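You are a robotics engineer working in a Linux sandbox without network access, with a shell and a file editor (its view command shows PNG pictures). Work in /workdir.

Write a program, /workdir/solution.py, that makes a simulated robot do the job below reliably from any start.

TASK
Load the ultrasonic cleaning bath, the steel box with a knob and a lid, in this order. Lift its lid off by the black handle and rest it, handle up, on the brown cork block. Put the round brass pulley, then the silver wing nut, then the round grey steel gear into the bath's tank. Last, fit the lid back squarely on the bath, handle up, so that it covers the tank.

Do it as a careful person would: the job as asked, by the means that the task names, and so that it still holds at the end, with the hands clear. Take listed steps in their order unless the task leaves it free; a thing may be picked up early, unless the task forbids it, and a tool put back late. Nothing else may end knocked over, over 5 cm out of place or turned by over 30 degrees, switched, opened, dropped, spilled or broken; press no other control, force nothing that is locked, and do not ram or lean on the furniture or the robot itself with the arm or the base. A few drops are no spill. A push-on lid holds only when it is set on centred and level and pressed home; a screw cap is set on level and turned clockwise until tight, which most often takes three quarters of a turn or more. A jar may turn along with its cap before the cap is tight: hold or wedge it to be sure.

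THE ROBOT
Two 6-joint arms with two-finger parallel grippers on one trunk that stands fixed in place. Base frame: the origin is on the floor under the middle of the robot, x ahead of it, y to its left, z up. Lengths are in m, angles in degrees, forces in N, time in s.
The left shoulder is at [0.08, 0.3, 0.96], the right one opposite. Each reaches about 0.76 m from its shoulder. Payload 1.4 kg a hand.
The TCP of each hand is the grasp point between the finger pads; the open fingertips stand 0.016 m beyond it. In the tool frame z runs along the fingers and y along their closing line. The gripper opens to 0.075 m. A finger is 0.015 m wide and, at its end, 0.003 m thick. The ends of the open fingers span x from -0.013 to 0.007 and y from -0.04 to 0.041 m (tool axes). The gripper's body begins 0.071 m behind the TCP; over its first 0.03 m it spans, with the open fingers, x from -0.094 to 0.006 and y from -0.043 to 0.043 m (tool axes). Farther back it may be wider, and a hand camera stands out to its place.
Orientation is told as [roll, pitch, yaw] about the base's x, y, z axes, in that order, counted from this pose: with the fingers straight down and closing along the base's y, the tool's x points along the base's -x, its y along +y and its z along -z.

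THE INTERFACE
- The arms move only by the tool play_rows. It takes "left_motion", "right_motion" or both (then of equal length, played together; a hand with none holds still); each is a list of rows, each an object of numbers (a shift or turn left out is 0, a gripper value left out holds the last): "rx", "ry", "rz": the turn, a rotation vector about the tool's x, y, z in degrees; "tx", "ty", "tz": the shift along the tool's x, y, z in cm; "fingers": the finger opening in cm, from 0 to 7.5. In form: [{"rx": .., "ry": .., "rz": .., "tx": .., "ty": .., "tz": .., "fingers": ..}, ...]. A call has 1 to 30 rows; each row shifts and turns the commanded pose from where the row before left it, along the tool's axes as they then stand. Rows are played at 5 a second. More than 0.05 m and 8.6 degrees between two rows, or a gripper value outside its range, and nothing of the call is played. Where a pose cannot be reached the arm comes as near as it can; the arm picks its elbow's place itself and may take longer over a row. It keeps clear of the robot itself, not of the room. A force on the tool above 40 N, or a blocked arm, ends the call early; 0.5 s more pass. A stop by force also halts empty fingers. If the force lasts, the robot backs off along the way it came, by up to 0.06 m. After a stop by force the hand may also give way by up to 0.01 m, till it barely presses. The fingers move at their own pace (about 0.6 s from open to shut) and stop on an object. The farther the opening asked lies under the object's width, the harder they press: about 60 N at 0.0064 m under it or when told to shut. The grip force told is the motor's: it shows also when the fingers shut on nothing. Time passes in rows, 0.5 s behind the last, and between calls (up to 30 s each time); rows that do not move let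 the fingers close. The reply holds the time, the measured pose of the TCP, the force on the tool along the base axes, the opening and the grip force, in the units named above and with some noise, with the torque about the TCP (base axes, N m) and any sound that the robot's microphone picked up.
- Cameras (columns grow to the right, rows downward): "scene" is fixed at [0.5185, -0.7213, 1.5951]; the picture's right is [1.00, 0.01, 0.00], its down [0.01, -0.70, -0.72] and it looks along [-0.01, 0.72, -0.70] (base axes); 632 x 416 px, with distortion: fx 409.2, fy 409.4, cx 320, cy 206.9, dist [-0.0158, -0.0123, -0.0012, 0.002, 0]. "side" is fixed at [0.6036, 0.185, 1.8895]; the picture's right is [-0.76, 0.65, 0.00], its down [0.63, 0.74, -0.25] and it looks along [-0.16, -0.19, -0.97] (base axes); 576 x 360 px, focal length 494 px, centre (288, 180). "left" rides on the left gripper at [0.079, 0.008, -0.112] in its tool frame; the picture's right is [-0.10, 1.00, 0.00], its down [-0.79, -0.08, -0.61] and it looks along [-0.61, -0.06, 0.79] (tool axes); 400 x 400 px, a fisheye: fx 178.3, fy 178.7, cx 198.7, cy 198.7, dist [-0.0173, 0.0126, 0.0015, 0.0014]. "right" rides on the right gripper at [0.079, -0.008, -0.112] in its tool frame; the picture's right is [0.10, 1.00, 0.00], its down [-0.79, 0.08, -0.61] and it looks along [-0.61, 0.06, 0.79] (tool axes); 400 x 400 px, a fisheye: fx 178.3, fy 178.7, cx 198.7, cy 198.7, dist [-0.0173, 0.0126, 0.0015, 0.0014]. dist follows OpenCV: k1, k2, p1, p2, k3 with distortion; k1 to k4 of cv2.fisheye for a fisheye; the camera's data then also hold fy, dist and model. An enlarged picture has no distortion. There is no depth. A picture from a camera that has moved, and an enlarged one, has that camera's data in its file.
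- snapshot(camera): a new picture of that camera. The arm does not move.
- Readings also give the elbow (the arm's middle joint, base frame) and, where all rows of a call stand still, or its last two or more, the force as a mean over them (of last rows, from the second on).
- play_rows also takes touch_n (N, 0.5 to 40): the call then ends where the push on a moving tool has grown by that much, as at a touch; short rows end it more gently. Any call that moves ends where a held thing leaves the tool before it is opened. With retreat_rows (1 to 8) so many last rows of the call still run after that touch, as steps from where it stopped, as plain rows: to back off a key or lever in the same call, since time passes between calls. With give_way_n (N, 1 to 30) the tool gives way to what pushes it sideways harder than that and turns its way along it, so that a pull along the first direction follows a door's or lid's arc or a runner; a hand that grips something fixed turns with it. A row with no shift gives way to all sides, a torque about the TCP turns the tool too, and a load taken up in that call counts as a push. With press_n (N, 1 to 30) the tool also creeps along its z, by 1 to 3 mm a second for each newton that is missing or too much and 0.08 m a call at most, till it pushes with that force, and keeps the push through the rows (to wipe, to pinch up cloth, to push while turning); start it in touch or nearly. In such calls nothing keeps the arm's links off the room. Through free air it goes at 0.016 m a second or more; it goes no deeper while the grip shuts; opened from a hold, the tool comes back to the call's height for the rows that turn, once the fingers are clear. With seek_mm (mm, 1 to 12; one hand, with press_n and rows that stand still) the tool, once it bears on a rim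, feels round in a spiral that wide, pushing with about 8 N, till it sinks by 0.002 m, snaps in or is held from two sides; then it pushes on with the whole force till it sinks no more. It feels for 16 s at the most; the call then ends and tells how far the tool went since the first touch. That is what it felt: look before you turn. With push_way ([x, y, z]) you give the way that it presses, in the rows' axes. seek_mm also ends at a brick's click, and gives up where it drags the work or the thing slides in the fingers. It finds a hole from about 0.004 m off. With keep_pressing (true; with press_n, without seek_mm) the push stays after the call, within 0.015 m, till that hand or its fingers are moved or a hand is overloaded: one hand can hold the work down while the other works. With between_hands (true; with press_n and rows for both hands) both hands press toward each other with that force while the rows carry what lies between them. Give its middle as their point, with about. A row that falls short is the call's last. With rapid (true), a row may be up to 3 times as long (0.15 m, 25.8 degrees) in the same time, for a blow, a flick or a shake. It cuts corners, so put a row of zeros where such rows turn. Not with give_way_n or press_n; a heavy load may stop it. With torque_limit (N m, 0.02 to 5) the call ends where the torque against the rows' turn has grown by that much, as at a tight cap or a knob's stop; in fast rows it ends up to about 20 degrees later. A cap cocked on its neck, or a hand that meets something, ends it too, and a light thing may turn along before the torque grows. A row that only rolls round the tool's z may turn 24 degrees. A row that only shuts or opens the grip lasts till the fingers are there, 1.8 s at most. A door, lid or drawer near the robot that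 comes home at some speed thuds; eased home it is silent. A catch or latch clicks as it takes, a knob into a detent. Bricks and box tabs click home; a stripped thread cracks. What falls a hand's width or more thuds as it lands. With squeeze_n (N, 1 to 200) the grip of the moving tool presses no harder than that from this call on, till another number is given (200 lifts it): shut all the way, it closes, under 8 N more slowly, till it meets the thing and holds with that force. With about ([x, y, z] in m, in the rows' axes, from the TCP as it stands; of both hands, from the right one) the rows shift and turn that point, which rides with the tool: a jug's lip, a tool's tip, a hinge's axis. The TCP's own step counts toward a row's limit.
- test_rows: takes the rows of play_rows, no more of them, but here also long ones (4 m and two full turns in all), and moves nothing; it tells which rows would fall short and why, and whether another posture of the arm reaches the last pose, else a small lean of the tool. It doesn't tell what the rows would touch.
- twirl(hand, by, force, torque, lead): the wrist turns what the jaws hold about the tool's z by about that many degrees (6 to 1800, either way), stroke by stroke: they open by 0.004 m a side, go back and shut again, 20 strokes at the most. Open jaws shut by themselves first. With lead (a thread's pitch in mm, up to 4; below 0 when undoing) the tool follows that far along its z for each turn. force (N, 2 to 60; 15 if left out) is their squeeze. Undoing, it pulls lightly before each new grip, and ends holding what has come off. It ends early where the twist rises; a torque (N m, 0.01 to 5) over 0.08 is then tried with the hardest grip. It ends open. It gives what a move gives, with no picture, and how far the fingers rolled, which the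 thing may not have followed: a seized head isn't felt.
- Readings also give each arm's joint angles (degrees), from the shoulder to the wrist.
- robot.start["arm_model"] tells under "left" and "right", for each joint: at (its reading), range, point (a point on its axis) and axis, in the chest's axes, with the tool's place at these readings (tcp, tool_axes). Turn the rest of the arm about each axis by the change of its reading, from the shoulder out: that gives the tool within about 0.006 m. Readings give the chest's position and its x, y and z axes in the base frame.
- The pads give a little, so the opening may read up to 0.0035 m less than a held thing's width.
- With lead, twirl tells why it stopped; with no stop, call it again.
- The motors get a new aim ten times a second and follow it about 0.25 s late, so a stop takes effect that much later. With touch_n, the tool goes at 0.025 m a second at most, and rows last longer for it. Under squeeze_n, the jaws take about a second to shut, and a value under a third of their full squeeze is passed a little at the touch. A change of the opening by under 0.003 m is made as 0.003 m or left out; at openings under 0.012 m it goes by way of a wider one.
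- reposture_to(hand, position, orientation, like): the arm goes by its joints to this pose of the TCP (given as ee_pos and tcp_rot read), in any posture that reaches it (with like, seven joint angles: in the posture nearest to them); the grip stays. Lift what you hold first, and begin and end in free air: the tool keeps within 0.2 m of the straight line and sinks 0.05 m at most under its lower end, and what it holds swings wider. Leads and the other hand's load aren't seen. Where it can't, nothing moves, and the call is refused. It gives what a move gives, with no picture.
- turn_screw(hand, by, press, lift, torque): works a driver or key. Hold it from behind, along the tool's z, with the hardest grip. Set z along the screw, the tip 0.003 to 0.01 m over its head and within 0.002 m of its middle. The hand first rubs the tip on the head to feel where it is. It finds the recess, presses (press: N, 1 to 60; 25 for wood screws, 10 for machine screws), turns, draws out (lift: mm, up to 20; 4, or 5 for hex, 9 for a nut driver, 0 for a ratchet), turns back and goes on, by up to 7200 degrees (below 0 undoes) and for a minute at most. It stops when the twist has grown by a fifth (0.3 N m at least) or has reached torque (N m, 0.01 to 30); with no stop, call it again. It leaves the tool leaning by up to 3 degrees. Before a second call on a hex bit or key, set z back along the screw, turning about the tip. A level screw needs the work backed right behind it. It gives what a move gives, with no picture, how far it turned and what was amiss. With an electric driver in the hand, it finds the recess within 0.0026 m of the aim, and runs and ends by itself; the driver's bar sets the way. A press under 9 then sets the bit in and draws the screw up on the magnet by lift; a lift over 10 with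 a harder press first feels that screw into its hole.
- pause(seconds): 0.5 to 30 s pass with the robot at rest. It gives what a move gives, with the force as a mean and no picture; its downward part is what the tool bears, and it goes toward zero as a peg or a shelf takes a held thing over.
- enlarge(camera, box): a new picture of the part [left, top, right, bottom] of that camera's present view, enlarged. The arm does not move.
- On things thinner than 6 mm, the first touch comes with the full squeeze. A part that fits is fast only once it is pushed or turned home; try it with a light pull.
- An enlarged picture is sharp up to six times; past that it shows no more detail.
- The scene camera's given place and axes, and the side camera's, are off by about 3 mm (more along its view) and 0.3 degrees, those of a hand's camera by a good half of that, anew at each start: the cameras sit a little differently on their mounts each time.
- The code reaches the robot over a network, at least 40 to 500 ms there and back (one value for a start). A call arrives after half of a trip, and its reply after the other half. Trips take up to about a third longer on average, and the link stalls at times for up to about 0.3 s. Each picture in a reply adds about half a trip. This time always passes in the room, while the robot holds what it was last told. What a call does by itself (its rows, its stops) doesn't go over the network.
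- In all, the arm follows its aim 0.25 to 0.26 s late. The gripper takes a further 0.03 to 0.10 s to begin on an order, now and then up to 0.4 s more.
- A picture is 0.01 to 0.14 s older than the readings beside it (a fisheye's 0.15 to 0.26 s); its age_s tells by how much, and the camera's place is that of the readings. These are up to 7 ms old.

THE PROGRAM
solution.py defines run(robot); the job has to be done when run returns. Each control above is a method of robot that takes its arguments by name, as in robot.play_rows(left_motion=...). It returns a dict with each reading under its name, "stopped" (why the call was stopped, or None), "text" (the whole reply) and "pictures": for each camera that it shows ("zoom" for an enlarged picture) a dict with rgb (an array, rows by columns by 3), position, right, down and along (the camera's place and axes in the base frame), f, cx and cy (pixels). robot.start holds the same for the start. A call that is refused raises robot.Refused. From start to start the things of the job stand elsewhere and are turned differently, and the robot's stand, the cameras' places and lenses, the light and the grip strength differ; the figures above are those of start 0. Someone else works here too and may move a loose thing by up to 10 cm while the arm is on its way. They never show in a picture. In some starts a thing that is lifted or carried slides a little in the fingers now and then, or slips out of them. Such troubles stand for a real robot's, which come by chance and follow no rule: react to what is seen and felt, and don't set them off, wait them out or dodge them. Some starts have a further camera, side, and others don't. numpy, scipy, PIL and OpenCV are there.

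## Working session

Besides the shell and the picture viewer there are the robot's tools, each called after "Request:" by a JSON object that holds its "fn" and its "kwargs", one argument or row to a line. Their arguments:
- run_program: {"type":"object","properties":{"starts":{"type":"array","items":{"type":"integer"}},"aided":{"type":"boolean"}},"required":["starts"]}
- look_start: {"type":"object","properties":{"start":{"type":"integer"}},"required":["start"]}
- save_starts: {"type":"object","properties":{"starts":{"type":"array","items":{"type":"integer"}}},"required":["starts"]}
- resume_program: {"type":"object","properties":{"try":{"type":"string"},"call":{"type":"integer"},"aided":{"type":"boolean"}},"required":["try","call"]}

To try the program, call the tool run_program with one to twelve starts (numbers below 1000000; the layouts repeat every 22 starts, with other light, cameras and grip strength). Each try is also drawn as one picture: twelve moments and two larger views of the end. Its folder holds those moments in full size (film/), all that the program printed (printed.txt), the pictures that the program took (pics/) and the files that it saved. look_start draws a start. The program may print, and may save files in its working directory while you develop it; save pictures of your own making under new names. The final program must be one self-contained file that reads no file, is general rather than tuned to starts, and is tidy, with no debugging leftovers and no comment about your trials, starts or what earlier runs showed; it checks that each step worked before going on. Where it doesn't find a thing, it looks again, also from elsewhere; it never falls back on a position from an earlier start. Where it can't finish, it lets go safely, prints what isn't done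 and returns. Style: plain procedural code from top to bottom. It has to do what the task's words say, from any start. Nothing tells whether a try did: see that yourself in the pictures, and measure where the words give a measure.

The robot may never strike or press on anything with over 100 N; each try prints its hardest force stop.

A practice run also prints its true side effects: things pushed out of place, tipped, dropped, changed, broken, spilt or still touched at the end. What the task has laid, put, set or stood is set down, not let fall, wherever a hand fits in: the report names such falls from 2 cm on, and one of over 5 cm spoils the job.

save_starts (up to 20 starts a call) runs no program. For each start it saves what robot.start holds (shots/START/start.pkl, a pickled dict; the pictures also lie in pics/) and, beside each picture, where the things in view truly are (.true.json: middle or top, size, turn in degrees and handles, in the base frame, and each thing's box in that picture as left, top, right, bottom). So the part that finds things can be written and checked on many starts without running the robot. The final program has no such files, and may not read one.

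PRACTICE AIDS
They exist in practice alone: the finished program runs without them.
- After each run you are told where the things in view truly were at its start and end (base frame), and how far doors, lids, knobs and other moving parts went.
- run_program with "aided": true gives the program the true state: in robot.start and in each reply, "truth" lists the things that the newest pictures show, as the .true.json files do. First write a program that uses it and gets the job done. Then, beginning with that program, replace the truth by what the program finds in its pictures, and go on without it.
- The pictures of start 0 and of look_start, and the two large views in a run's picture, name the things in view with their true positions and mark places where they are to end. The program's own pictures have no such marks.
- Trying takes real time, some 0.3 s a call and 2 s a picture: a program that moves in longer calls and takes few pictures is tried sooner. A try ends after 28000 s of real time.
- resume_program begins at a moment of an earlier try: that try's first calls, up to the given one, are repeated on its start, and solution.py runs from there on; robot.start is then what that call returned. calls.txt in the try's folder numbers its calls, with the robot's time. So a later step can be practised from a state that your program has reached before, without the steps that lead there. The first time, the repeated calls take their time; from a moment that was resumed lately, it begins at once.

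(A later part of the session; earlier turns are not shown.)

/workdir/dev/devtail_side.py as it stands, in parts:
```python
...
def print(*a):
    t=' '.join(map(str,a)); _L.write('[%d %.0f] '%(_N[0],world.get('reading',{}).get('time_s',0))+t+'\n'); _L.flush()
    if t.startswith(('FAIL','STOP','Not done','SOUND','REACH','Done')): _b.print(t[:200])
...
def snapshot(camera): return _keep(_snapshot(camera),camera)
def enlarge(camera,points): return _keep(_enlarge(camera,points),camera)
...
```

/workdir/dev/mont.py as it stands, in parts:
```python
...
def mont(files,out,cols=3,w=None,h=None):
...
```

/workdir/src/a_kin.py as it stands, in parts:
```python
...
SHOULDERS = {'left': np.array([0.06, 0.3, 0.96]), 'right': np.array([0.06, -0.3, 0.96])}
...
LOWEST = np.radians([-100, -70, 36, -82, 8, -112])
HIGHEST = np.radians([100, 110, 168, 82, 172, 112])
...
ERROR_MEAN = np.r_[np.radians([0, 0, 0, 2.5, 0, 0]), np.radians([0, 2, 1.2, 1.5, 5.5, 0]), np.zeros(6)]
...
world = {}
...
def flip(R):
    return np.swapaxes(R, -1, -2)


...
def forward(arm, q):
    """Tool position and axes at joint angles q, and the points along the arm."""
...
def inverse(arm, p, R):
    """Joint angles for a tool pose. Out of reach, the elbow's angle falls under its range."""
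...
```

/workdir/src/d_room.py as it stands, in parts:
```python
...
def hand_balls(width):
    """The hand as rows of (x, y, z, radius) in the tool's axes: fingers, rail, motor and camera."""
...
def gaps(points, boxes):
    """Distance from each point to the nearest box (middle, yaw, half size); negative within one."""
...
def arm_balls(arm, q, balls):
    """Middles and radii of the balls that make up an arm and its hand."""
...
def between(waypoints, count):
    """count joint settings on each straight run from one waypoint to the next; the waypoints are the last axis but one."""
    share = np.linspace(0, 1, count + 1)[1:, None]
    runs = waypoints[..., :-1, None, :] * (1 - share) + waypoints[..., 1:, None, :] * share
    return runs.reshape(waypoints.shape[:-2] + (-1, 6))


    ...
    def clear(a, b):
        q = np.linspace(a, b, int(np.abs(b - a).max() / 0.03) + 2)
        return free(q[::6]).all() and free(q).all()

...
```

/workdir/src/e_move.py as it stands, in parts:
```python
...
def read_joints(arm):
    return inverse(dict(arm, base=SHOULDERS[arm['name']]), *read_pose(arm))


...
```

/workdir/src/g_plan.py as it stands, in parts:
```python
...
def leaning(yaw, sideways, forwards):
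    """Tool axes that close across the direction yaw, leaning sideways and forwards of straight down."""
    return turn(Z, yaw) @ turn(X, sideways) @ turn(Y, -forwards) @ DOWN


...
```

View /workdir/dev/o.jpg

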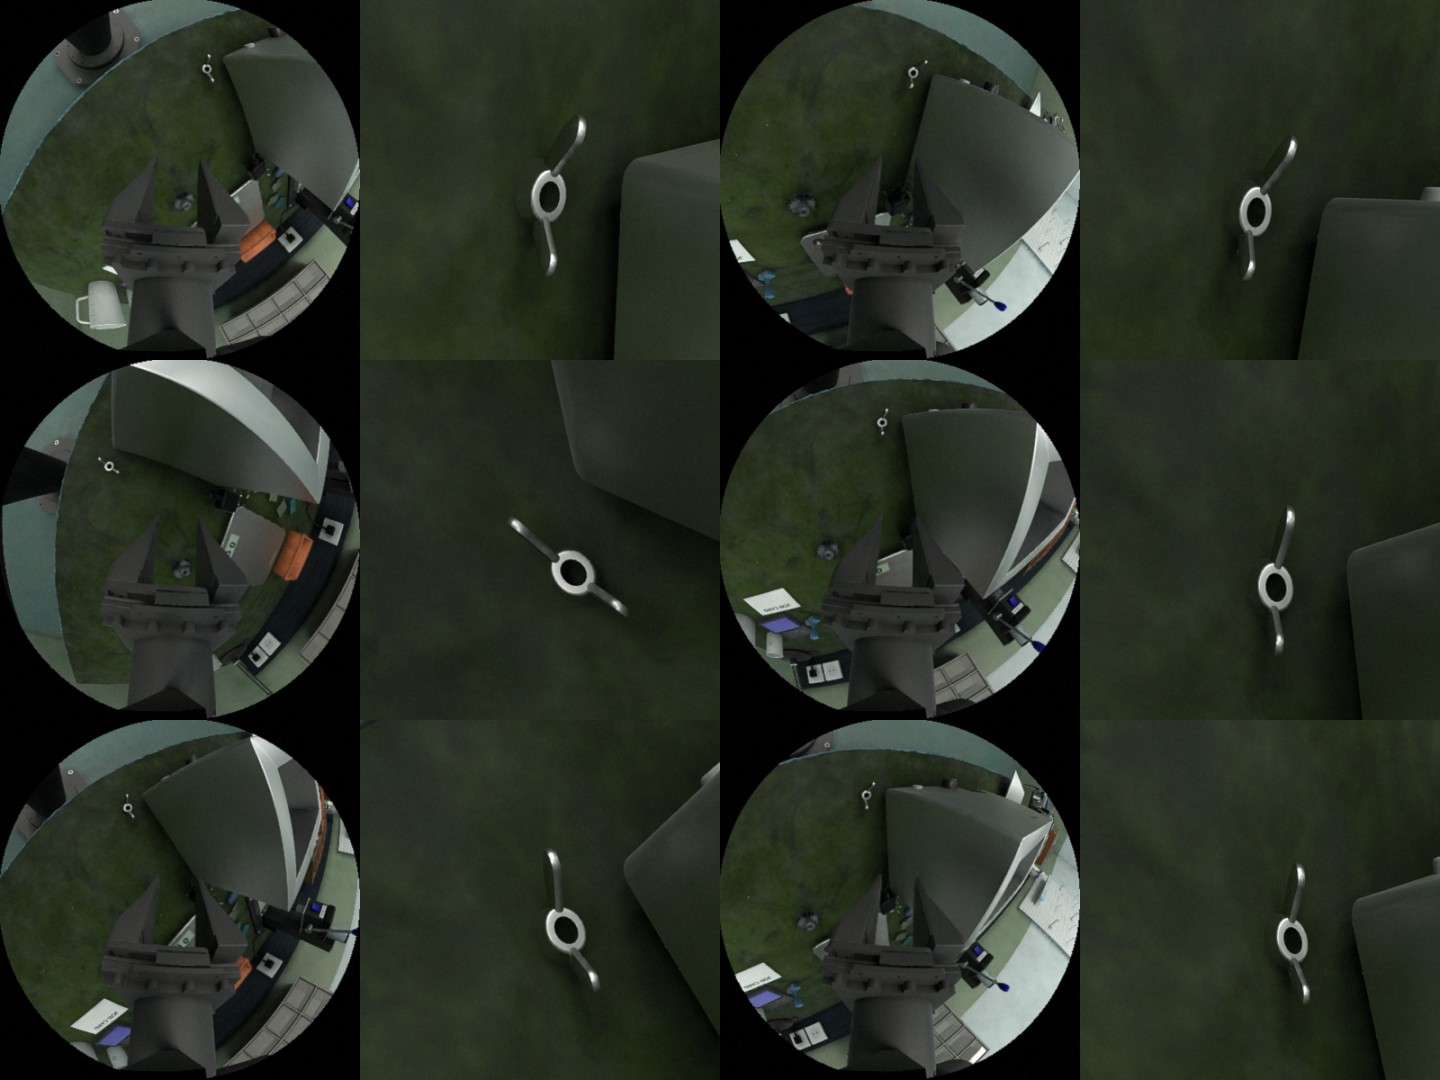

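```bash
cd /workdir && cat src/e_move.py && cat src/d_room.py && ls runs/024_start227/film
```

```text
# ---------------------------------------------------------------- moving

def read_pose(arm):
    """The tool's position and axes as the motors read them."""
    position, angles = (world['reading'][arm['name'] + key] for key in ('_ee_pos', '_tcp_rot'))
    return np.array(position), Rotation.from_euler('xyz', angles, degrees=True).as_matrix() @ DOWN


def read_joints(arm):
    return inverse(dict(arm, base=SHOULDERS[arm['name']]), *read_pose(arm))


def true_joints(arm):
    q = read_joints(arm)
    return q + joint_error(arm, q, arm['error'])


def hand_pose(arm):
    """Where the tool truly is."""
    return forward(arm, true_joints(arm))[:2]


def opening(arm):
    return world['reading'][arm['name'] + '_gripper_width']


def holds(arm, least=0.0012, most=0.045):
    """Whether the fingers press on something of a width between these two."""
    return least < opening(arm) < most and world['reading'][arm['name'] + '_grasp_force'] > 5


def take_aim(arm, aim):
    """Give the arm a known aim again, since a stop leaves it unknown."""
    p, R, _ = forward(dict(arm, base=SHOULDERS[arm['name']]), aim)
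    angles = Rotation.from_matrix(R @ DOWN).as_euler('xyz', degrees=True)
    try:
        world['reading'] = world['robot'].reposture_to(hand=arm['name'], position=p.tolist(), orientation=angles.tolist(),
                                                       like=np.insert(np.degrees(aim), 2, 0).tolist())
        arm['aim'] = aim
    except world['robot'].Refused:
        print('STOP aim')  # DEV
        arm['aim'], arm['heading'] = read_joints(arm), np.zeros(6)


def play(arm, rows, aim):
    """Play rows that leave the arm with this aim. False if they are stopped or refused."""
    lead = np.clip(arm['aim'] - read_joints(arm), -0.02, 0.02)
    for k in range(0, len(rows), 30):
        try:
            world['reading'] = world['robot'].play_rows(**{arm['name'] + '_motion': rows[k:k + 30]})
            stopped = world['reading']['stopped']
        except world['robot'].Refused as refusal:
            stopped = str(refusal)
        if stopped:
            print('STOP', stopped, np.degrees(read_joints(arm)), opening(arm))  # DEV
            take_aim(arm, read_joints(arm) + lead)
            return False
    arm['aim'] = aim
    return True


def aim_along(arm, aims, pace):
    """Lead the arm's aim through these joint settings, by about pace metres a row."""
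    q = between(np.array([arm['aim'], *aims]), 40)
    p, R, _ = forward(arm, np.vstack([arm['aim'], q]))
    turns = Rotation.from_matrix(flip(R[:-1]) @ R[1:]).magnitude()
    effort = np.r_[0, np.cumsum(np.maximum(np.linalg.norm(np.diff(p, axis=0), axis=1), 0.33 * turns) + 1e-9)]
    time = np.linspace(0, 1, int(1.6 * effort[-1] / pace) + 4)
    marks = effort[-1] * (time - 0.6 * np.sin(2 * np.pi * time) / (2 * np.pi))
    p, R, _ = forward(arm, np.array([np.interp(marks, effort, angles) for angles in np.vstack([arm['aim'], q]).T]).T)
    shifts = np.einsum('nji,nj->ni', R[:-1], np.diff(p, axis=0)) * 100
    turns = Rotation.from_matrix(flip(R[:-1]) @ R[1:]).as_rotvec(degrees=True)
    rows = [dict(zip(('tx', 'ty', 'tz', 'rx', 'ry', 'rz'), row)) for row in np.c_[shifts, turns].tolist()]
    return play(arm, rows + [{'tx': 0.0}], aims[-1])


def follow(arm, waypoints, pace=0.046):
    """Move through true joint settings, aiming ahead of each joint by what its friction and the load take."""
    here = read_joints(arm)
    lead, aims = np.clip(arm['aim'] - here, -0.07, 0.07), []
    for waypoint in waypoints:
        goal = waypoint - joint_error(arm, waypoint - arm['error'][:6], arm['error'])
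        heading = np.where(np.abs(goal - here) > 0.002, np.sign(goal - here), arm['heading'])
        lead = lead + FRICTION * (heading - arm['heading'])
        aims += [here + 0.1 * (goal - here) + lead, goal + lead]
        here, arm['heading'] = goal, heading
    return aim_along(arm, aims, pace)


def miss(arm, goal):
    """How far the hand is from a goal: at the fingertips or, where that is more, at the gripper's body."""
    p, R, _ = forward(arm, np.array([true_joints(arm), goal]))
    points = place(np.array([[0, 0, 0.01], [-0.044, 0.03, -0.06], [-0.044, -0.03, -0.06]]), p, R)
    return np.linalg.norm(points[0] - points[1], axis=1).max()


def settle(arm, goal, tolerance=0.002, pace=0.012, tries=7):
    """Go to a goal nearby and correct, ever more softly, until the readings show the hand there."""
    for share in 0.9 * 0.85 ** np.arange(tries):
        if miss(arm, goal) < tolerance or not follow(arm, [share * goal + (1 - share) * true_joints(arm)], pace):
            break
    return miss(arm, goal) < tolerance + 0.003


def relax(arm):
    """Aim at where the arm stands, so that it neither pushes nor lifts."""
    arm['heading'] = np.zeros(6)
    aim_along(arm, [read_joints(arm)], 0.006)


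def touch_down(arm, depth):
    """Lower the hand until something bears it, by depth at the most, and leave it resting there."""
    p, R, _ = forward(arm, read_joints(arm))
    borne = False
    for drop in np.arange(0.015, depth + 0.015, 0.005):
        aim_along(arm, [inverse(arm, p - drop * Z, R)], 0.006)
        borne = forward(arm, read_joints(arm))[0][2] - (p[2] - drop) > 0.0135
        if borne:
            break
    print('  touch', borne, round(drop, 3), (forward(arm, read_joints(arm))[0] - p) * 1000, world['reading'][arm['name'] + '_contact_force'])  # DEV
    relax(arm)
    return borne


def set_fingers(arm, width):
    play(arm, [{'fingers': 100 * min(width, 0.075)}], arm['aim'])


def travel(arm, goal, margin=0.03, carried=np.zeros((0, 4)), pace=0.046):
    """Go to a goal by a way that is clear for the arm and for the carried balls."""
    margin += 0 if arm['calibrated'] else 0.025
    path = route(arm, true_joints(arm), goal, np.vstack([hand_balls(opening(arm)), carried]), obstacles(BENCH + 0.025), margin)
    if path and len(carried): _p = forward(arm, between(np.array([true_joints(arm), *path]), 30))[0] * 1000; print('  route', len(path), 'x', _p[0, 0].round(), _p[:, 0].min().round(), 'edge', round(world['bath'][0] * 1000 - 150), 'top', _p[:, 2].max().round(), 'y', _p[[0, -1], 1], _p[:, 1].min().round(), _p[:, 1].max().round())  # DEV
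    return path is not None and follow(arm, path, pace)


def park(arm):
    return np.abs(true_joints(arm) - PARKED).max() < 0.2 or travel(arm, PARKED)


# ---------------------------------------------------------------- keeping clear

def finger(width, side):
    """Points along the edges of one finger of a hand that is open by this width, in the tool's axes."""
    outer = [(0.008, 0.027, -0.05), (0.004, 0.003, 0.016), (-0.012, 0.003, 0.016), (-0.05, 0.017, -0.028), (-0.09, 0.027, -0.046)]
    inner = [(-0.012, 0, 0.016), (-0.05, 0, -0.028), (-0.094, 0, -0.046)]
    return (np.vstack([chain(outer, 0.012), chain(inner, 0.014)]) + Y * width / 2) * [1, side, 1]


def hand_balls(width):
    """The hand as rows of (x, y, z, radius) in the tool's axes: fingers, rail, motor and camera."""
    rail = [rectangle(0.052, half, z, 0.014) - 0.044 * X for half, z in ((max(0.047, width / 2 + 0.025), -0.057), (0.045, -0.08))]
    edges = np.vstack([finger(width, 1), finger(width, -1), *rail])
    motor = chain([(-0.044, 0, -0.1, 0.031), (-0.044, 0, -0.17, 0.032)], 0.02)
    bracket = chain([(-0.01, 0, -0.117, 0.008), (0.08, 0, -0.117, 0.012)], 0.02)
    return np.vstack([np.c_[edges, np.zeros(len(edges))], motor, bracket, (0.086, 0, -0.118, 0.025), (-0.082, 0, -0.088, 0.018)])


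def gaps(points, boxes):
    """Distance from each point to the nearest box (middle, yaw, half size); negative within one."""
    points, nearest = points.astype(np.float32), np.inf
    x, y, z = (np.ascontiguousarray(points[..., k]) for k in range(3))
    for middle, yaw, half in boxes:
        (mx, my, mz), (hx, hy, hz), cos, sin = map(float, middle), map(float, half), float(np.cos(yaw)), float(np.sin(yaw))
        a, b, c = np.abs((x - mx) * cos + (y - my) * sin) - hx, np.abs((y - my) * cos - (x - mx) * sin) - hy, np.abs(z - mz) - hz
        outside = np.sqrt(np.maximum(a, 0) ** 2 + np.maximum(b, 0) ** 2 + np.maximum(c, 0) ** 2)
        nearest = np.minimum(nearest, outside + np.minimum(np.maximum(np.maximum(a, b), c), 0))
    return nearest


def arm_balls(arm, q, balls):
    """Middles and radii of the balls that make up an arm and its hand."""
    p, R, links = forward(arm, q)
    share = np.linspace(0, 1, 6)[:, None]
    upper, fore = (links[..., k:k + 1, :] * (1 - share) + links[..., k + 1:k + 2, :] * share for k in (0, 1))
    middles = np.concatenate([place(balls[:, :3], p, R), upper[..., 3:5, :], fore, links[..., 3:, :]], -2)
    return middles, np.r_[balls[:, 3], [0.055] * 8, 0.047]


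def clearance(arm, q, balls, boxes):
    """The least gap between the arm and the boxes; negative also where a joint is out of range."""
    slack = np.minimum(q - LOWEST, HIGHEST - q).min(-1)
    result, free = np.array(0.2 * slack - 0.1), slack > -0.02
    if free.any():
        points, radii = arm_balls(arm, q[free], balls)
        result[free] = np.clip((gaps(points, boxes) - radii).min(-1), -0.1, 0.012 + 0.5 * slack[free])
    return result


def box_on(pose, half, bottom, top, shift=(0, 0, 0)):
    """An upright box between two heights, turned like the pose and shifted along its axes."""
    middle = pose[:3] + turn(Z, pose[3]) @ shift
    return np.r_[middle[:2], (bottom + top) / 2], pose[3], np.r_[half, (top - bottom) / 2]


def obstacles(floor, without=()):
    """The robot's trunk, the bench up to the height floor, its crowded back and ends, and the things found so far."""
    bath = world['bath']
    behind = np.r_[bath[:3], 0]
    boxes = [((0, 0, 0.5), 0, (0.125, 0.45, 0.42)), ((0, 0, 1.3), 0, (0.07, 0.1, 0.4)), ((1.2, 0, floor - 0.5), 0, (1, 2, 0.5)),
             box_on(behind, (0.3, 0.22), BENCH, 1.4, (0.49, 0, 0)), box_on(behind, (0.3, 2), BENCH, 1.1, (0.6, 0, 0)),
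             box_on(behind, (0.3, 0.3), BENCH, 1.0, (0.2, 0.98, 0)), box_on(behind, (0.3, 0.3), BENCH, 0.93, (0.35, -0.88, 0)),
             box_on(bath, (0.135, 0.094), BENCH, BENCH + 0.04), box_on(bath, (0.055, 0.108), BENCH, BENCH + 0.05)]
    if 'bath' not in without:
        boxes.append(box_on(bath, (0.135, 0.088), BENCH, BATH_TOP))
    if 'lid' in world and 'lid' not in without:
        lid = world['lid']
        boxes += [box_on(lid, (0.131, 0.084), lid[2] - 0.01, lid[2]), box_on(lid, (0.04, 0.005), lid[2], lid[2] + 0.028)]
    parts = [part for name, part in world['parts'].items() if name not in without]
    return boxes + [box_on(part['pose'], part['size'] / 2, BENCH, BENCH + PART_HEIGHT) for part in parts]


def between(waypoints, count):
    """count joint settings on each straight run from one waypoint to the next; the waypoints are the last axis but one."""
    share = np.linspace(0, 1, count + 1)[1:, None]
    runs = waypoints[..., :-1, None, :] * (1 - share) + waypoints[..., 1:, None, :] * share
    return runs.reshape(waypoints.shape[:-2] + (-1, 6))


def route(arm, start, goal, balls, boxes, margin):
    """Waypoints from start to goal that keep the margin to each box, or the ends' own gaps near them. None if there are none."""
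    def room(q):
        points, radii = arm_balls(arm, q, balls)
        return np.stack([(gaps(points, [box]) - radii).min(-1) for box in boxes], -1)

    def free(q):
        needed = [gap - 0.002 + 0.03 * np.abs(q - end).max(-1)[:, None] for end, gap in zip((start, goal), at_ends)]
        return (room(q) >= np.minimum(margin, np.minimum(*needed))).all(-1)

    def clear(a, b):
        q = np.linspace(a, b, int(np.abs(b - a).max() / 0.03) + 2)
        return free(q[::6]).all() and free(q).all()

    at_ends = room(np.array([start, goal]))
    if at_ends[1].min() < 0:
        return None
    if clear(start, goal):
        return [goal]
    share = RNG.uniform(0, 1, (900, 1))
    detours = RNG.normal(size=(900, 6)) * RNG.uniform(0.05, 0.7, (900, 1))
    vias = np.clip(start * (1 - share) + goal * share + detours, LOWEST, HIGHEST)
    vias = vias[free(vias)]
    firsts, lasts = [], []
    for via in vias[np.argsort(np.linalg.norm(vias - start, axis=1) + np.linalg.norm(vias - goal, axis=1))]:
        if clear(start, via):
            firsts.append(via)
        if clear(via, goal):
            lasts.append(via)
        if firsts and lasts and firsts[-1] is lasts[-1]:
            return [via, goal]
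    return next(([a, b, goal] for a, b in itertools.product(firsts[:25], lasts[:25]) if clear(a, b)), None)
00_0s.png
01_25s.png
02_51s.png
03_75s.png
04_103s.png
05_132s.png
06_173s.png
07_227s.png
08_283s.png
09_333s.png
10_412s.png
11_493s.png
```

```bash
cd /workdir && cat src/a_kin.py && cat dev/devtail.py && ls dev
```

```text
"""Load the ultrasonic bath: lid onto the cork block, three parts into the tank, lid back on.

A fixed camera finds the bath. Each arm learns the errors of its readings from its own camera, and that camera
then finds what the arm is to take and checks each step. Lengths are in metres and angles in radians.
"""
import itertools

import cv2
import numpy as np
from scipy.spatial.transform import Rotation

X, Y, Z = np.eye(3)
RNG = np.random.default_rng(0)

# The arms: link lengths, joint ranges, and how far friction holds each joint behind its aim.
SHOULDERS = {'left': np.array([0.06, 0.3, 0.96]), 'right': np.array([0.06, -0.3, 0.96])}
DOWN = np.diag([-1.0, 1.0, -1.0])
UPPER, FORE, WRIST, FORE_BEND = 0.264, 0.2523, 0.074, np.radians(13.75)
KNUCKLE = np.array([-0.044, 0.0, -0.1663])
LOWEST = np.radians([-100, -70, 36, -82, 8, -112])
HIGHEST = np.radians([100, 110, 168, 82, 172, 112])
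FRICTION = np.radians([0.12, 0.45, 0.2, 0.15, 0.17, 0.18])
PARKED = np.radians([-55, -20, 110, 60, 90, 0])
LOOKOUT = np.radians([-10, -20, 90, 50, 90, -60])

# What an arm's readings miss: joint offsets, droop under the hand's weight, and the camera's mount.
ERROR_MEAN = np.r_[np.radians([0, 0, 0, 2.5, 0, 0]), np.radians([0, 2, 1.2, 1.5, 5.5, 0]), np.zeros(6)]
ERROR_SPREAD = np.r_[np.radians([0.1, 1, 1, 3, 1.5, 2]), np.radians([0.01, 1, 1, 2, 3, 0.01]), [0.004] * 3, [0.002] * 3]

# The bench and the things on it.
BENCH, BLOCK_TOP, BATH_TOP, TANK_FLOOR, LID_THICKNESS, HANDLE_HEIGHT = 0.78, 0.81, 0.96, 0.84, 0.003, 0.023
LID_OPENING, PART_HEIGHT = 0.026, 0.02

# How the parts look from above, upright and tipped over: length, width, area (mm), warmth of colour, share of their box at most.
PARTS = {'brass pulley': [(35, 34, 930, 0.48, 0.83), (35, 23, 680, 0.48, 1)],
         'wing nut': [(37, 13, 230, 0.05, 0.72), (38, 19, 380, 0.05, 1)],
         'steel gear': [(38, 37, 1030, 0.08, 0.83), (38, 28, 780, 0.08, 1)]}

# What is known so far: the robot, its last readings, and the poses (x, y, z, yaw, roll, pitch) of things.
world = {}


# ---------------------------------------------------------------- geometry

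def turn(axis, angle):
    """The rotation matrix about an axis, for one or many angles."""
    cross, angle = np.cross(np.eye(3), axis), np.asarray(angle)[..., None, None]
    return np.eye(3) + np.sin(angle) * cross + (1 - np.cos(angle)) * (cross @ cross)


def flip(R):
    return np.swapaxes(R, -1, -2)


def place(points, p, R):
    """Points of a body, for one or many poses (p, R) of it."""
    return p[..., None, :] + points @ flip(R)


def forward(arm, q):
    """Tool position and axes at joint angles q, and the points along the arm."""
    side = arm['side']
    pan = turn(Z, -side * q[..., 0])
    shoulder = arm['base'] + pan @ (0.02 * X)
    elbow = shoulder + pan @ turn(Y, q[..., 1]) @ (UPPER * Z)
    wrist = elbow + pan @ turn(Y, q[..., 1] + q[..., 2] - FORE_BEND) @ (FORE * Z)
    hang = pan @ turn(Y, q[..., 1:4].sum(-1) - np.pi)
    knuckle = wrist - hang @ (WRIST * Z)
    R = hang @ turn(X, side * (q[..., 4] - np.pi / 2)) @ turn(Z, side * q[..., 5]) @ DOWN
    return knuckle - R @ KNUCKLE, R, np.stack([shoulder, elbow, wrist, knuckle + hang @ (0.06 * X)], -2)


def inverse(arm, p, R):
    """Joint angles for a tool pose. Out of reach, the elbow's angle falls under its range."""
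    side = arm['side']
    knuckle = p + R @ KNUCKLE - arm['base']
    pan = np.arctan2(knuckle[..., 1], knuckle[..., 0])
    M = turn(Z, -pan) @ R @ DOWN
    pitch, roll = np.arctan2(M[..., 0, 2], M[..., 2, 2]), np.arctan2(M[..., 1, 0], M[..., 1, 1])
    yaw = -np.arcsin(np.clip(M[..., 1, 2], -1, 1))
    out = np.hypot(knuckle[..., 0], knuckle[..., 1]) - 0.02 + WRIST * np.sin(pitch)
    up = knuckle[..., 2] + WRIST * np.cos(pitch)
    cos = (out ** 2 + up ** 2 - UPPER ** 2 - FORE ** 2) / (2 * UPPER * FORE)
    bend = np.arccos(np.clip(cos, -1, 1)) - np.maximum(cos - 1, 0)
    lift = np.arctan2(out, up) - np.arctan2(FORE * np.sin(bend), UPPER + FORE * np.cos(bend))
    elbow = bend + FORE_BEND
    return np.stack([-side * pan, lift, elbow, pitch + np.pi - lift - elbow, side * yaw + np.pi / 2, side * roll], -1)


def joint_error(arm, q, error):
    """True joint angles less their readings."""
    p, R, _ = forward(arm, q[..., None, :] + 0.001 * np.eye(7, 6))
    height = (p + R @ [-0.044, 0, -0.085])[..., 2]
    return error[:6] + error[6:12] * (height[..., 6:] - height[..., :6]) / 0.001


def chain(corners, gap):
    """Points along a line through the corners, at most gap apart."""
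    corners = np.array(corners, float)
    runs = [np.linspace(a, b, int(np.linalg.norm(b - a) / gap) + 1, endpoint=False) for a, b in zip(corners, corners[1:])]
    return np.vstack(runs + [corners[-1]])


def rectangle(half_x, half_y, z, gap):
    """Points anticlockwise round a level rectangle."""
    return chain([(half_x * i, half_y * j, z) for i, j in ((1, 1), (-1, 1), (-1, -1), (1, -1), (1, 1))], gap)


def circle(radius, z, count=24):
    """Points anticlockwise round a level circle."""
    angle = np.linspace(0, 2 * np.pi, count + 1)
    return np.c_[radius * np.cos(angle), radius * np.sin(angle), np.full(count + 1, z)]


def optimise(score, low, high, first=4000, batch=500, rounds=10):
    """The best point found in a box, and its score. score(points, progress) rates many points at once."""
    low, high = np.array(low, float), np.array(high, float)
    points = RNG.uniform(low, high, (first, len(low)))
    step = (high - low) * min(0.15, 0.7 * first ** (-1 / len(low)))
    for k in range(rounds):
        scores = np.concatenate([score(part, k / (rounds - 1)) for part in np.array_split(points, len(points) // 1000 + 1)])
        best = points[np.argsort(-scores)[:30]]
        a, b, c = best[RNG.integers(0, 30, (3, batch))]
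        points = np.clip(a + (b - c) * RNG.uniform(0, 0.7, (batch, 1)) ** 2 + RNG.normal(size=a.shape) * step, low, high)
        points[:30] = best
        step = step * 0.05 ** (1 / rounds)
    return best[0], scores.max()
import pickle as _pk, builtins as _b, time as _time
np.set_printoptions(linewidth=220,suppress=True,precision=1,legacy='1.25')
_L=open('dev.txt','w'); _P=[]; _SEEN={}
def print(*a):
    t=' '.join(map(str,a)); _L.write('[%d %.0f] '%(_N[0],world.get('reading',{}).get('time_s',0))+t+'\n'); _L.flush()
    if t.startswith(('FAIL','STOP','Not done','SOUND','REACH','Done')): _b.print(t[:200])
_N=[0]; NOSIDE=2
class _Robot:
    def __init__(s,r):
        s.r=r; s.start=r.start; s.Refused=r.Refused
        if NOSIDE and int(r.start['pictures']['scene']['rgb'].sum())%NOSIDE==0: r.start['pictures'].pop('side',None); _L.write('no side\n')
    def __getattr__(s,n):
        def f(**k):
            _N[0]+=1; r=getattr(s.r,n)(**k)
            if r.get('stopped'): print('TEXT',r['text'][:900].replace('\n',' | '))
            for key in r:
                if 'sound' in key: print('SOUND',r[key])
                if 'reach' in key: print('REACH',key,r[key])
            for t in r.get('truth') or []:
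                if t['name'] in ('bath lid','sanding block','ultrasonic bath',*PARTS):
                    o=_SEEN.get(t['name']); _SEEN[t['name']]=t
                    if o and t['name'] in ('sanding block','ultrasonic bath',*PARTS) and o['centre'][2]<0.8+0.1*(t['name'][0]=='u') and np.linalg.norm(np.subtract(o['centre'],t['centre'])[:2])>0.002 and abs(t['centre'][2]-o['centre'][2])<0.008: print('MOVED',t['name'],o['centre'],t['centre'],o['yaw'],t['yaw'])
            return r
        return f
_prepare=prepare
def prepare(picture,arm=None):
    p=_prepare(picture,arm); return p
_snapshot,_enlarge=snapshot,enlarge
def _keep(p,camera):
    if p is not None: _P.append(dict(p,call=_N[0],camera=camera,jpg=cv2.imencode('.png',p['rgb'])[1],rgb=None,hidden=np.packbits(p['hidden']),things={**{k:v.copy() for k,v in world.items() if isinstance(v,np.ndarray)},**{k:v['pose'] for k,v in world['parts'].items()}},truth=dict(_SEEN)))
    return p
def snapshot(camera): return _keep(_snapshot(camera),camera)
def enlarge(camera,points): return _keep(_enlarge(camera,points),camera)
def watch(tag,pose,arm,name=None,held=None):
    if 'truth' not in world['robot'].start: return
    if tag in ('carry','lifted','bottom'): _keep(_snapshot(arm['name']),arm['name'])
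    name=name or ('sanding block' if tag=='block' else 'bath lid'); t=_SEEN.get(name)
    if t is None: return
    if held is not None: p,R=hand_pose(arm); pose=np.r_[p+R@held,0,0,0]
    c=np.array(t['centre'])-[0,0,{'bath lid':0.013,'sanding block':-0.015}.get(name,0)]
    print('    TRUE',tag,(c-pose[:3])*1000,'yaw %.0f'%((t['yaw']-np.degrees(pose[3])+90)%180-90),'tilt',t['tilt'],'z',t['centre'][2])
_run=run
def run(robot):
    t=_time.process_time()
    try: _run(_Robot(robot))
    finally:
        print('cpu',round(_time.process_time()-t),'drift',[np.degrees(a['aim']-read_joints(a)) for a in world['arms'].values()])
        _pk.dump(_P,open('pics.pkl','wb'))
ba.py
base0.py
build.py
common.py
devtail.py
devtail_side.py
ed.py
err.py
err2.py
err3.py
feas.py
final_v1.py
final_v2.py
gt.py
gt_007_start1.pkl
gt_007_start1b.pkl
gt_007_start3.pkl
gt_007_start3b.pkl
gt_007_start4.pkl
gt_007_start4b.pkl
lib.py
lids.py
lids22.jpg
lint.py
log.sh
m_scene0.jpg
m_scene1.jpg
m_side0.jpg
m_side1.jpg
mont.py
o.jpg
o2.jpg
o_007_start1.jpg
o_007_start3.jpg
o_007_start4.jpg
pnp.py
probe0.py
probe1.py
probe2.py
probe3.py
probe4.py
replay.py
sum.sh
t_bench.py
t_cal.py
t_col.py
t_fill.py
t_gain.py
t_lid.py
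t_mask.py
t_moved.py
t_nearlid.py
t_patch.py
t_plan.py
t_settle.py
t_tank.py
tanks.py
tanks22.jpg
```

```bash
cd /workdir && cat > solution.py <<'E'
import numpy as np
def run(robot):
    s=robot.start
    print({k:v for k,v in s.items() if k not in('pictures','arm_model','truth')})
    r=robot.pause(seconds=1); print(r['text'])
    for c in ('right','scene','side'):
        robot.snapshot(camera=c)
    robot.enlarge(camera='scene',box=[200,130,420,330])
E
```

```text
(no output)
```

Request:
{"fn": "resume_program", "kwargs": {
  "try": "024_start227",
  "call": 152
}}

```text
start 227: the program ran to its end; ended at 351 s after 5 calls; force stops 0; side effects: none; picture: runs/025_start227/film.png
truly, at the start (base frame, m): bath lid middle [0.39, 0.21, 0.976], turned -90.0 degrees; sanding block middle [0.372, 0.49, 0.795], turned 132.0 degrees; brass pulley middle [0.483, -0.201, 0.79], turned -40.0 degrees; wing nut middle [0.319, 0.05, 0.79], turned 159.0 degrees; steel gear middle [0.479, -0.082, 0.789], turned 79.0 degrees; ultrasonic bath middle [0.402, 0.21, 0.87], turned -90.0 degrees; job card middle [0.555, -0.285, 0.781], turned -96.0 degrees; measuring jug middle [0.571, -0.462, 0.845], turned -140.0 degrees; ink pad middle [0.675, -0.335, 0.788], turned -90.0 degrees; digital scale tare button middle [0.559, -0.08, 0.799], slid to -0.0 (shut 0.0, open 0.002); inspection stamp middle [0.67, -0.24, 0.811], turned -67.0 degrees; soap cup middle [0.705, -0.428, 0.815], turned -102.0 degrees; ultrasonic bath timer knob middle [0.306, 0.176, 0.812], turned to 0.0 degrees (shut 0.0, open 270.0); bath plug middle [0.502, 0.056, 0.8], turned -85.0 degrees; digital scale middle [0.645, -0.025, 0.789], turned -90.0 degrees; large screwdriver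 middle [0.394, 0.793, 0.792], turned -112.0 degrees
truly, at the end (base frame, m): bath lid middle [0.385, 0.499, 0.826], turned -20.0 degrees; sanding block middle [0.373, 0.491, 0.795], turned 132.0 degrees; bath top [0.402, 0.21, 0.84], turned -90.0 degrees; wing nut middle [0.319, 0.05, 0.79], turned 159.0 degrees; steel gear middle [0.479, -0.082, 0.789], turned 79.0 degrees; ultrasonic bath middle [0.402, 0.21, 0.87], turned -90.0 degrees; ultrasonic bath power button middle [0.312, 0.115, 0.806], slid to -0.0 (shut 0.0, open 0.002); ultrasonic bath timer knob middle [0.306, 0.176, 0.812], turned to 0.0 degrees (shut 0.0, open 270.0); bath plug middle [0.502, 0.056, 0.8], turned -85.0 degrees; bath cord middle [0.496, 0.105, 0.794]; drill chip middle [0.534, 0.101, 0.782], turned -39.0 degrees; drill chip middle [0.573, 0.085, 0.782], turned -90.0 degrees; digital scale tare button middle [0.559, -0.08, 0.799], slid to -0.0 (shut 0.0, open 0.002); drill chip middle [0.59, 0.103, 0.782], turned 36.0 degrees; hand file middle [0.588, 0.236, 0.791], turned 94.0 degrees; emery stick middle [0.541, 0.245, 0.785], turned 85.0 degrees
truly, parts that move: digital scale tare button slides from 0 (shut) to 2 (open) mm: -0 at the start, -0 to -0 on the way, -0 at the end; ultrasonic bath timer knob turns from 0 (shut) to 270 (open) degrees: 0 at the start, 0 to 0 on the way, 0 at the end; drill lever turns from 0 (shut) to 72 (open) degrees: -0 at the start, -0 to -0 on the way, -0 at the end; drill switch turns from 0 (shut) to 24 (open) degrees: 0 at the start, 0 to 0 on the way, 0 at the end; drill quill slides from 0 (shut) to 36 (open) mm: -0 at the start, -0 to -0 on the way, -0 at the end; drill chuck turns from 0 (shut) to 360 (open) degrees: 0 at the start,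 0 to 0 on the way, 0 at the end; table clamp screw turns from 0 (shut) to 360 (open) degrees: 0 at the start, 0 to 0 on the way, 0 at the end; table clamp pad slides from -4 (shut) to 9 (open) mm: 0 at the start, 0 to 0 on the way, 0 at the end
{'stopped': None, 'text': "time_s: 348.1\nleft_ee_pos: [0.2032, 0.502, 1.0374]\nleft_tcp_rot: [1.2, -27.4, 54.8]\nleft_contact_force: [-0.2, 0.7, -0.1]\nleft_moment: [0.0, 0.03, -0.01]\nleft_gripper_width: 0.0258\nleft_grasp_force: 0.1\nleft_joint angles: [-53.7, -19.5, 0.0, 109.0, 63.2, 91.7, 1.0]\nleft_elbow: [0.02, 0.2451, 1.209]\nright_ee_pos: [0.3218, 0.0402, 0.834]\nright_tcp_rot: [16.9, -44.7, 0.5]\nright_contact_force: [-0.9, -1.5, 2.0]\nright_moment: [-0.01, -0.02, 0.01]\nright_gripper_width: 0.032\nright_grasp_force: 0.1\nright_joint angles: [58.1, 20.3, 0.0, 127.2, -9.2, 114.4, 41.2]\nright_elbow: [0.1188, -0.2052, 1.2078]\nright joints allow a turn about the tool's z of: [0.0, -160.0]\nchest position: [0.0, -0.0, 0.96]\nchest axes: [[1.0, 0.0, 0.0], [0.0, 1.0, 0.0], [0.0, 0.0, 1.0]]", 'time_s': 348.1, 'left_ee_pos': [0.2032, 0.502, 1.0374], 'left_tcp_rot': [1.2, -27.4, 54.8], 'left_contact_force': [-0.2, 0.7, -0.1], 'left_moment': [0.0, 0.03, -0.01], 'left_gripper_width': 0.0258, 'left_grasp_force': 0.1, 'left_joint angles': [-53.7, -19.5, 0.0, 109.0, 63.2, 91.7, 1.0], 'left_elbow': [0.02, 0.2451, 1.209], 'right_ee_pos': [0.3218, 0.0402, 0.834], 'right_tcp_rot': [16.9, -44.7, 0.5], 'right_contact_force': [-0.9, -1.5, 2.0], 'right_moment': [-0.01, -0.02, 0.01], 'right_gripper_width': 0.032, 'right_grasp_force': 0.1, 'right_joint angles': [58.1, 20.3, 0.0, 127.2, -9.2, 114.4, 41.2], 'right_elbow': [0.1188, -0.2052, 1.2078], "right joints allow a turn about the tool's z of": [0.0, -160.0], 'chest position': [0.0, -0.0, 0.96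], 'chest axes': [[1.0, 0.0, 0.0], [0.0, 1.0, 0.0], [0.0, 0.0, 1.0]]}
time_s: 349.7
left_ee_pos: [0.2032, 0.502, 1.0374]
left_tcp_rot: [1.2, -27.4, 54.8]
left_contact_force: [0.7, -0.4, 0.3]
left_mean force: [0.27, 0.18, 0.13]
left_moment: [-0.03, 0.0, 0.0]
left_gripper_width: 0.0258
left_grasp_force: 0.0
left_joint angles: [-53.7, -19.5, 0.0, 109.0, 63.2, 91.7, 1.0]
left_elbow: [0.02, 0.2451, 1.209]
right_ee_pos: [0.3218, 0.0401, 0.8339]
right_tcp_rot: [16.9, -44.7, 0.5]
right_contact_force: [-0.9, -2.3, 1.3]
right_mean force: [-0.83, -1.48, 1.65]
right_moment: [0.05, -0.03, -0.02]
right_gripper_width: 0.032
right_grasp_force: 0.1
right_joint angles: [58.1, 20.3, 0.0, 127.2, -9.2, 114.4, 41.2]
right_elbow: [0.1188, -0.2052, 1.2078]
chest position: [0.0, -0.0, 0.96]
chest axes: [[1.0, 0.0, 0.0], [0.0, 1.0, 0.0], [0.0, 0.0, 1.0]]
```

```bash
cd /workdir && cp dev/final_v2.py solution.py && ls runs/025_start227/pics | tail -12 && python3 - <<'E'
exec(open('/workdir/dev/replay.py').read())
fs=sorted(glob.glob('/workdir/runs/025_start227/pics/*.png'))[-4:]
ims=[cv2.imread(f)[:,:,::-1] for f in fs]
mont(ims,'/workdir/dev/o.jpg',2,700,560)
E
```

```text
188_right.json
188_right.png
189_scene.json
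189_scene.png
190_side.json
190_side.png
191_zoom.json
191_zoom.png
```

View /workdir/dev/o.jpg

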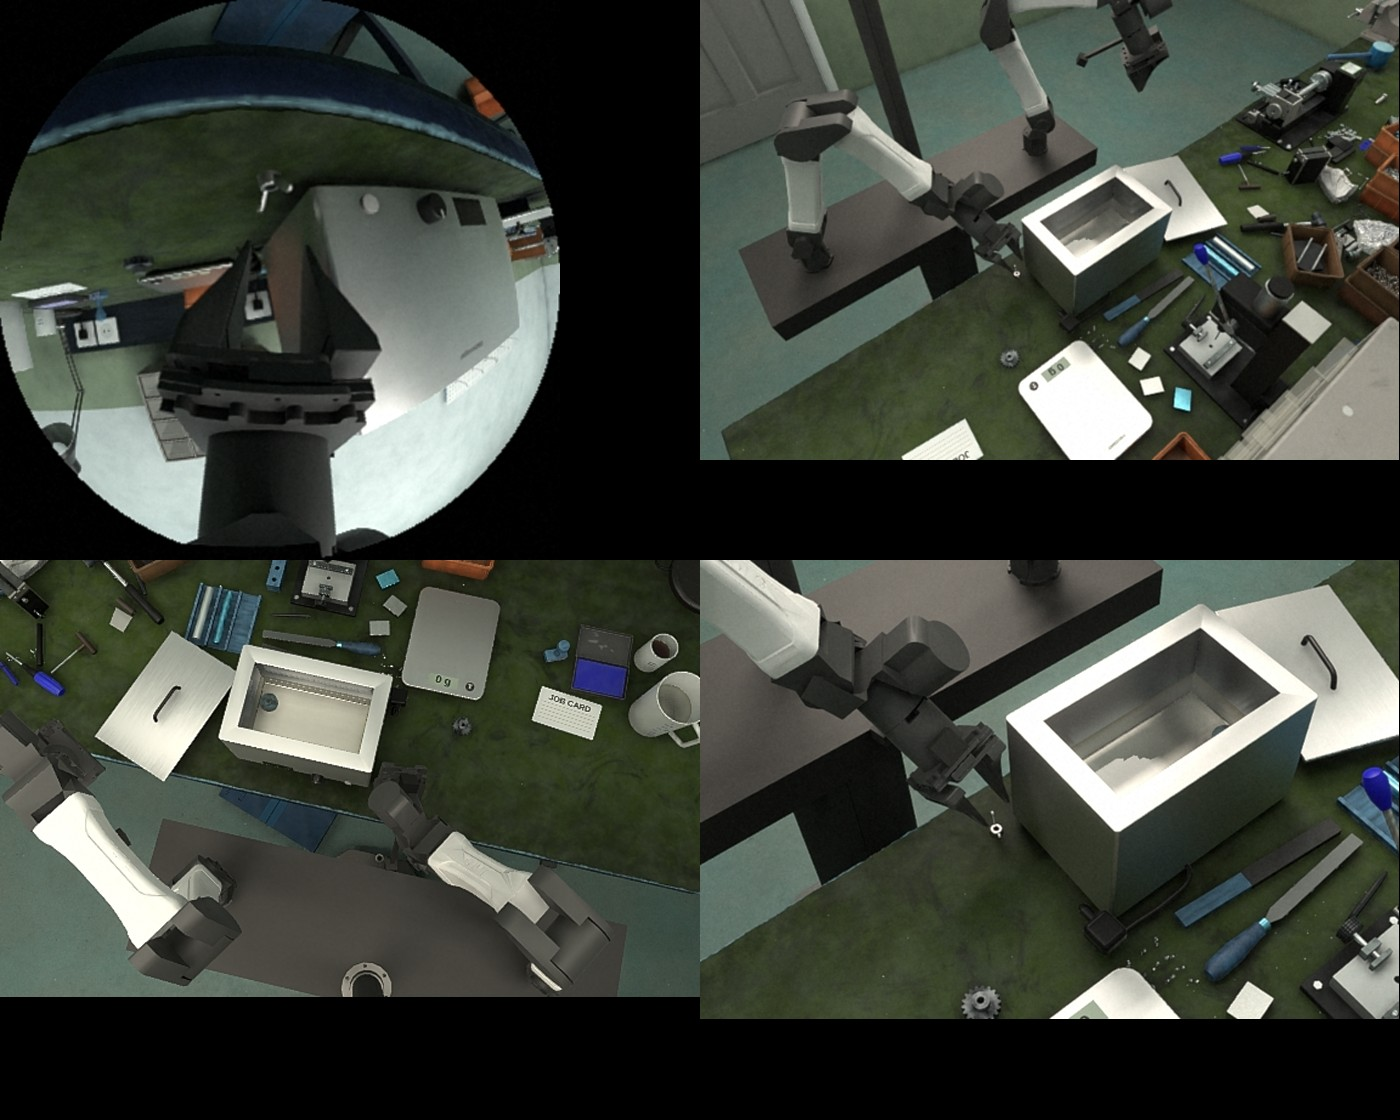

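```bash
cd /workdir && cat > solution.py <<'E'
import numpy as np
def run(robot):
    for row in ({'tx':1.0},{'tx':-1.0},{'ty':1.0},{'ty':-1.0},{'tz':-1.0},{'tz':1.0},{'ry':5.0},{'ry':-5.0},{'rz':8.0},{'rz':-8.0},{'rx':5.},{'rx':-5.},{'tx':3.0},{'tz':-3.0}):
        r=robot.test_rows(right_motion=[row]); print(row,r['text'][:700].replace('\n',' | '))
    print({k:v for k,v in r.items() if k!='text'})
E
```

```text
(no output)
```

Request:
{"fn": "resume_program", "kwargs": {
  "try": "024_start227",
  "call": 152
}}

```text
start 227: the program ran to its end; ended at 350 s after 14 calls; force stops 0; side effects: none; picture: runs/026_start227/film.png
truly, at the start (base frame, m): bath lid middle [0.39, 0.21, 0.976], turned -90.0 degrees; sanding block middle [0.372, 0.49, 0.795], turned 132.0 degrees; brass pulley middle [0.483, -0.201, 0.79], turned -40.0 degrees; wing nut middle [0.319, 0.05, 0.79], turned 159.0 degrees; steel gear middle [0.479, -0.082, 0.789], turned 79.0 degrees; ultrasonic bath middle [0.402, 0.21, 0.87], turned -90.0 degrees; job card middle [0.555, -0.285, 0.781], turned -96.0 degrees; measuring jug middle [0.571, -0.462, 0.845], turned -140.0 degrees; ink pad middle [0.675, -0.335, 0.788], turned -90.0 degrees; digital scale tare button middle [0.559, -0.08, 0.799], slid to -0.0 (shut 0.0, open 0.002); inspection stamp middle [0.67, -0.24, 0.811], turned -67.0 degrees; soap cup middle [0.705, -0.428, 0.815], turned -102.0 degrees; ultrasonic bath timer knob middle [0.306, 0.176, 0.812], turned to 0.0 degrees (shut 0.0, open 270.0); bath plug middle [0.502, 0.056, 0.8], turned -85.0 degrees; digital scale middle [0.645, -0.025, 0.789], turned -90.0 degrees; large screwdriver middle [0.394, 0.793, 0.792], turned -112.0 degrees
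truly, at the end (base frame, m): bath lid middle [0.385, 0.499, 0.826], turned -20.0 degrees; sanding block middle [0.373, 0.491, 0.795], turned 132.0 degrees; bath top [0.402, 0.21, 0.84], turned -90.0 degrees; wing nut middle [0.319, 0.05, 0.79], turned 159.0 degrees; steel gear middle [0.479, -0.082, 0.789], turned 79.0 degrees; ultrasonic bath middle [0.402, 0.21, 0.87], turned -90.0 degrees; ultrasonic bath power button middle [0.312, 0.115, 0.806], slid to -0.0 (shut 0.0, open 0.002); ultrasonic bath timer knob middle [0.306, 0.176, 0.812], turned to 0.0 degrees (shut 0.0, open 270.0); bath plug middle [0.502, 0.056, 0.8], turned -85.0 degrees; bath cord middle [0.496, 0.105, 0.794]; digital scale tare button middle [0.559, -0.08, 0.799], slid to -0.0 (shut 0.0, open 0.002); hand file middle [0.588, 0.236, 0.791], turned 94.0 degrees; emery stick middle [0.541, 0.245, 0.785], turned 85.0 degrees; digital scale middle [0.645, -0.025, 0.789], turned -90.0 degrees; aluminium blank middle [0.645, 0.125, 0.786], turned -76.0 degrees; aluminium blank middle [0.7, 0.104, 0.786], turned -117.0 degrees
truly, parts that move: digital scale tare button slides from 0 (shut) to 2 (open) mm: -0 at the start, -0 to -0 on the way, -0 at the end; ultrasonic bath timer knob turns from 0 (shut) to 270 (open) degrees: 0 at the start, 0 to 0 on the way, 0 at the end; ultrasonic bath power button slides from 0 (shut) to 2 (open) mm: -0 at the start, -0 to -0 on the way, -0 at the end
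{'tx': 1.0} right hand would fall short: row 1 (row 1: the arm would meet the robot's body; short by 0.01 m and 0.0 degrees; no clear posture reaches the last pose from here; it does with the tool turned by [-10.0, 10.0, -5.0] degrees about the base axes)
{'tx': -1.0} every row is in reach
{'ty': 1.0} right hand would fall short: row 1 (row 1: the arm would meet the robot's body; short by 0.009 m and 0.0 degrees; no clear posture reaches the last pose from here; it does with the tool turned by [-10.0, 10.0, -5.0] degrees about the base axes)
{'ty': -1.0} every row is in reach
{'tz': -1.0} right hand would fall short: row 1 (row 1: the arm would meet the robot's body; short by 0.01 m and 0.0 degrees; no clear posture reaches the last pose from here; it does with the tool turned by [-10.0, 10.0, -5.0] degrees about the base axes)
{'tz': 1.0} every row is in reach
{'ry': 5.0} every row is in reach
{'ry': -5.0} right hand would fall short: row 1 (row 1: the arm would meet the robot's body; short by 0.0 m and 4.0 degrees; no clear posture reaches the last pose from here; it does with the tool turned by [-9.0, 10.0, -6.0] degrees about the base axes)
{'rz': 8.0} right hand would fall short: row 1 (row 1: the arm would meet the robot's body; short by 0.0 m and 7.0 degrees; no clear posture reaches the last pose from here; it does with the tool turned by [-9.0, 11.0, -4.0] degrees about the base axes)
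{'rz': -8.0} every row is in reach
{'rx': 5.0} right hand would fall short: row 1 (row 1: the arm would meet the robot's body; short by 0.0 m and 4.0 degrees; no clear posture reaches the last pose from here; it does with the tool turned by [-9.0, 10.0, -6.0] degrees about the base axes)
{'rx': -5.0} every row is in reach
{'tx': 3.0} right hand would fall short: row 1 (row 1: the arm would meet the robot's body; short by 0.03 m and 0.0 degrees; no clear posture reaches the last pose from here; it does with the tool turned by [-20.0, 20.0, -11.0] degrees about the base axes)
{'tz': -3.0} right hand would fall short: row 1 (row 1: the arm would meet the robot's body; short by 0.03 m and 0.0 degrees; another posture of the arm reaches the last pose)
{'stopped': None, 'right hand would fall short': "row 1 (row 1: the arm would meet the robot's body; short by 0.03 m and 0.0 degrees; another posture of the arm reaches the last pose)", 'pictures': {}}
```

```bash
cd /workdir && cat dev/build.py && cat > dev/probe5.py <<'E'
import pickle as _pk
def run(robot):
    world.clear(); world.update(robot=robot, reading=robot.start, arms={}, parts={})
    rng=np.random.default_rng(1); out=[]
    for name,side in (('right',-1),('left',1)):
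        arm=dict(name=name,side=side,base=SHOULDERS[name],error=0*ERROR_MEAN); q0=read_joints(arm)
        n=0
        while n<(330 if side<0 else 120):
            R=leaning(rng.uniform(-np.pi,np.pi) if rng.random()<0.4 else rng.uniform(-1.2,1.2),rng.uniform(-0.5,0.5),rng.uniform(-0.5,1.1))
            p=np.array([0.42,side*rng.uniform(-0.15,0.6),rng.uniform(0.79,1.0)])
            line=p-np.outer(np.linspace(0,0.3,31),X)
            q=inverse(arm,line,R); ok=np.minimum(q-LOWEST,HIGHEST-q).min(-1)>0.03
            pts,rad=arm_balls(arm,q,hand_balls(0.075)); g=(gaps(pts,[((0,0,0.5),0,(0.125,0.45,0.42)),((0,0,1.3),0,(0.07,0.1,0.4))])-rad).min(-1)
            hit=np.nonzero(g<-0.01)[0]
            if not len(hit) or g[0]<0.06 or not ok[:hit[0]+1].all(): continue
            qq=np.vstack([q0,between(np.array([q0,q[0]]),8)]); P,RR,_=forward(arm,qq)
            P=np.vstack([P,line[hit[0]]]); RR=np.concatenate([RR,R[None]])
            shifts=np.einsum('nji,nj->ni',RR[:-1],np.diff(P,axis=0))*100; turns=Rotation.from_matrix(flip(RR[:-1])@RR[1:]).as_rotvec(degrees=True)
            rows=[dict(zip(('tx','ty','tz','rx','ry','rz'),row)) for row in np.c_[shifts,turns].tolist()]
            try: t=robot.test_rows(**{name+'_motion':rows})['text']
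            except robot.Refused as e: t='REF '+str(e)
            out.append((name,line[hit[0]],R,t)); n+=1
    _pk.dump(out,open('probe.pkl','wb')); print(len(out))
E
python3 dev/build.py dev/probe5.py && tail -5 solution.py
```

```text
import sys,glob,re
src=''.join(open(f).read() for f in sorted(glob.glob('/workdir/src/[a-w]_*.py')))
if sys.argv[1:]==['final']:
    src=''.join(l for l in src.splitlines(True) if not l.rstrip().endswith('# DEV'))
else:
    for f in sys.argv[1:]: src+='\n\n'+open(f).read()
open('/workdir/solution.py','w').write(src); print(len(src.splitlines()),'lines')
1436 lines
            rows=[dict(zip(('tx','ty','tz','rx','ry','rz'),row)) for row in np.c_[shifts,turns].tolist()]
            try: t=robot.test_rows(**{name+'_motion':rows})['text']
            except robot.Refused as e: t='REF '+str(e)
            out.append((name,line[hit[0]],R,t)); n+=1
    _pk.dump(out,open('probe.pkl','wb')); print(len(out))
```

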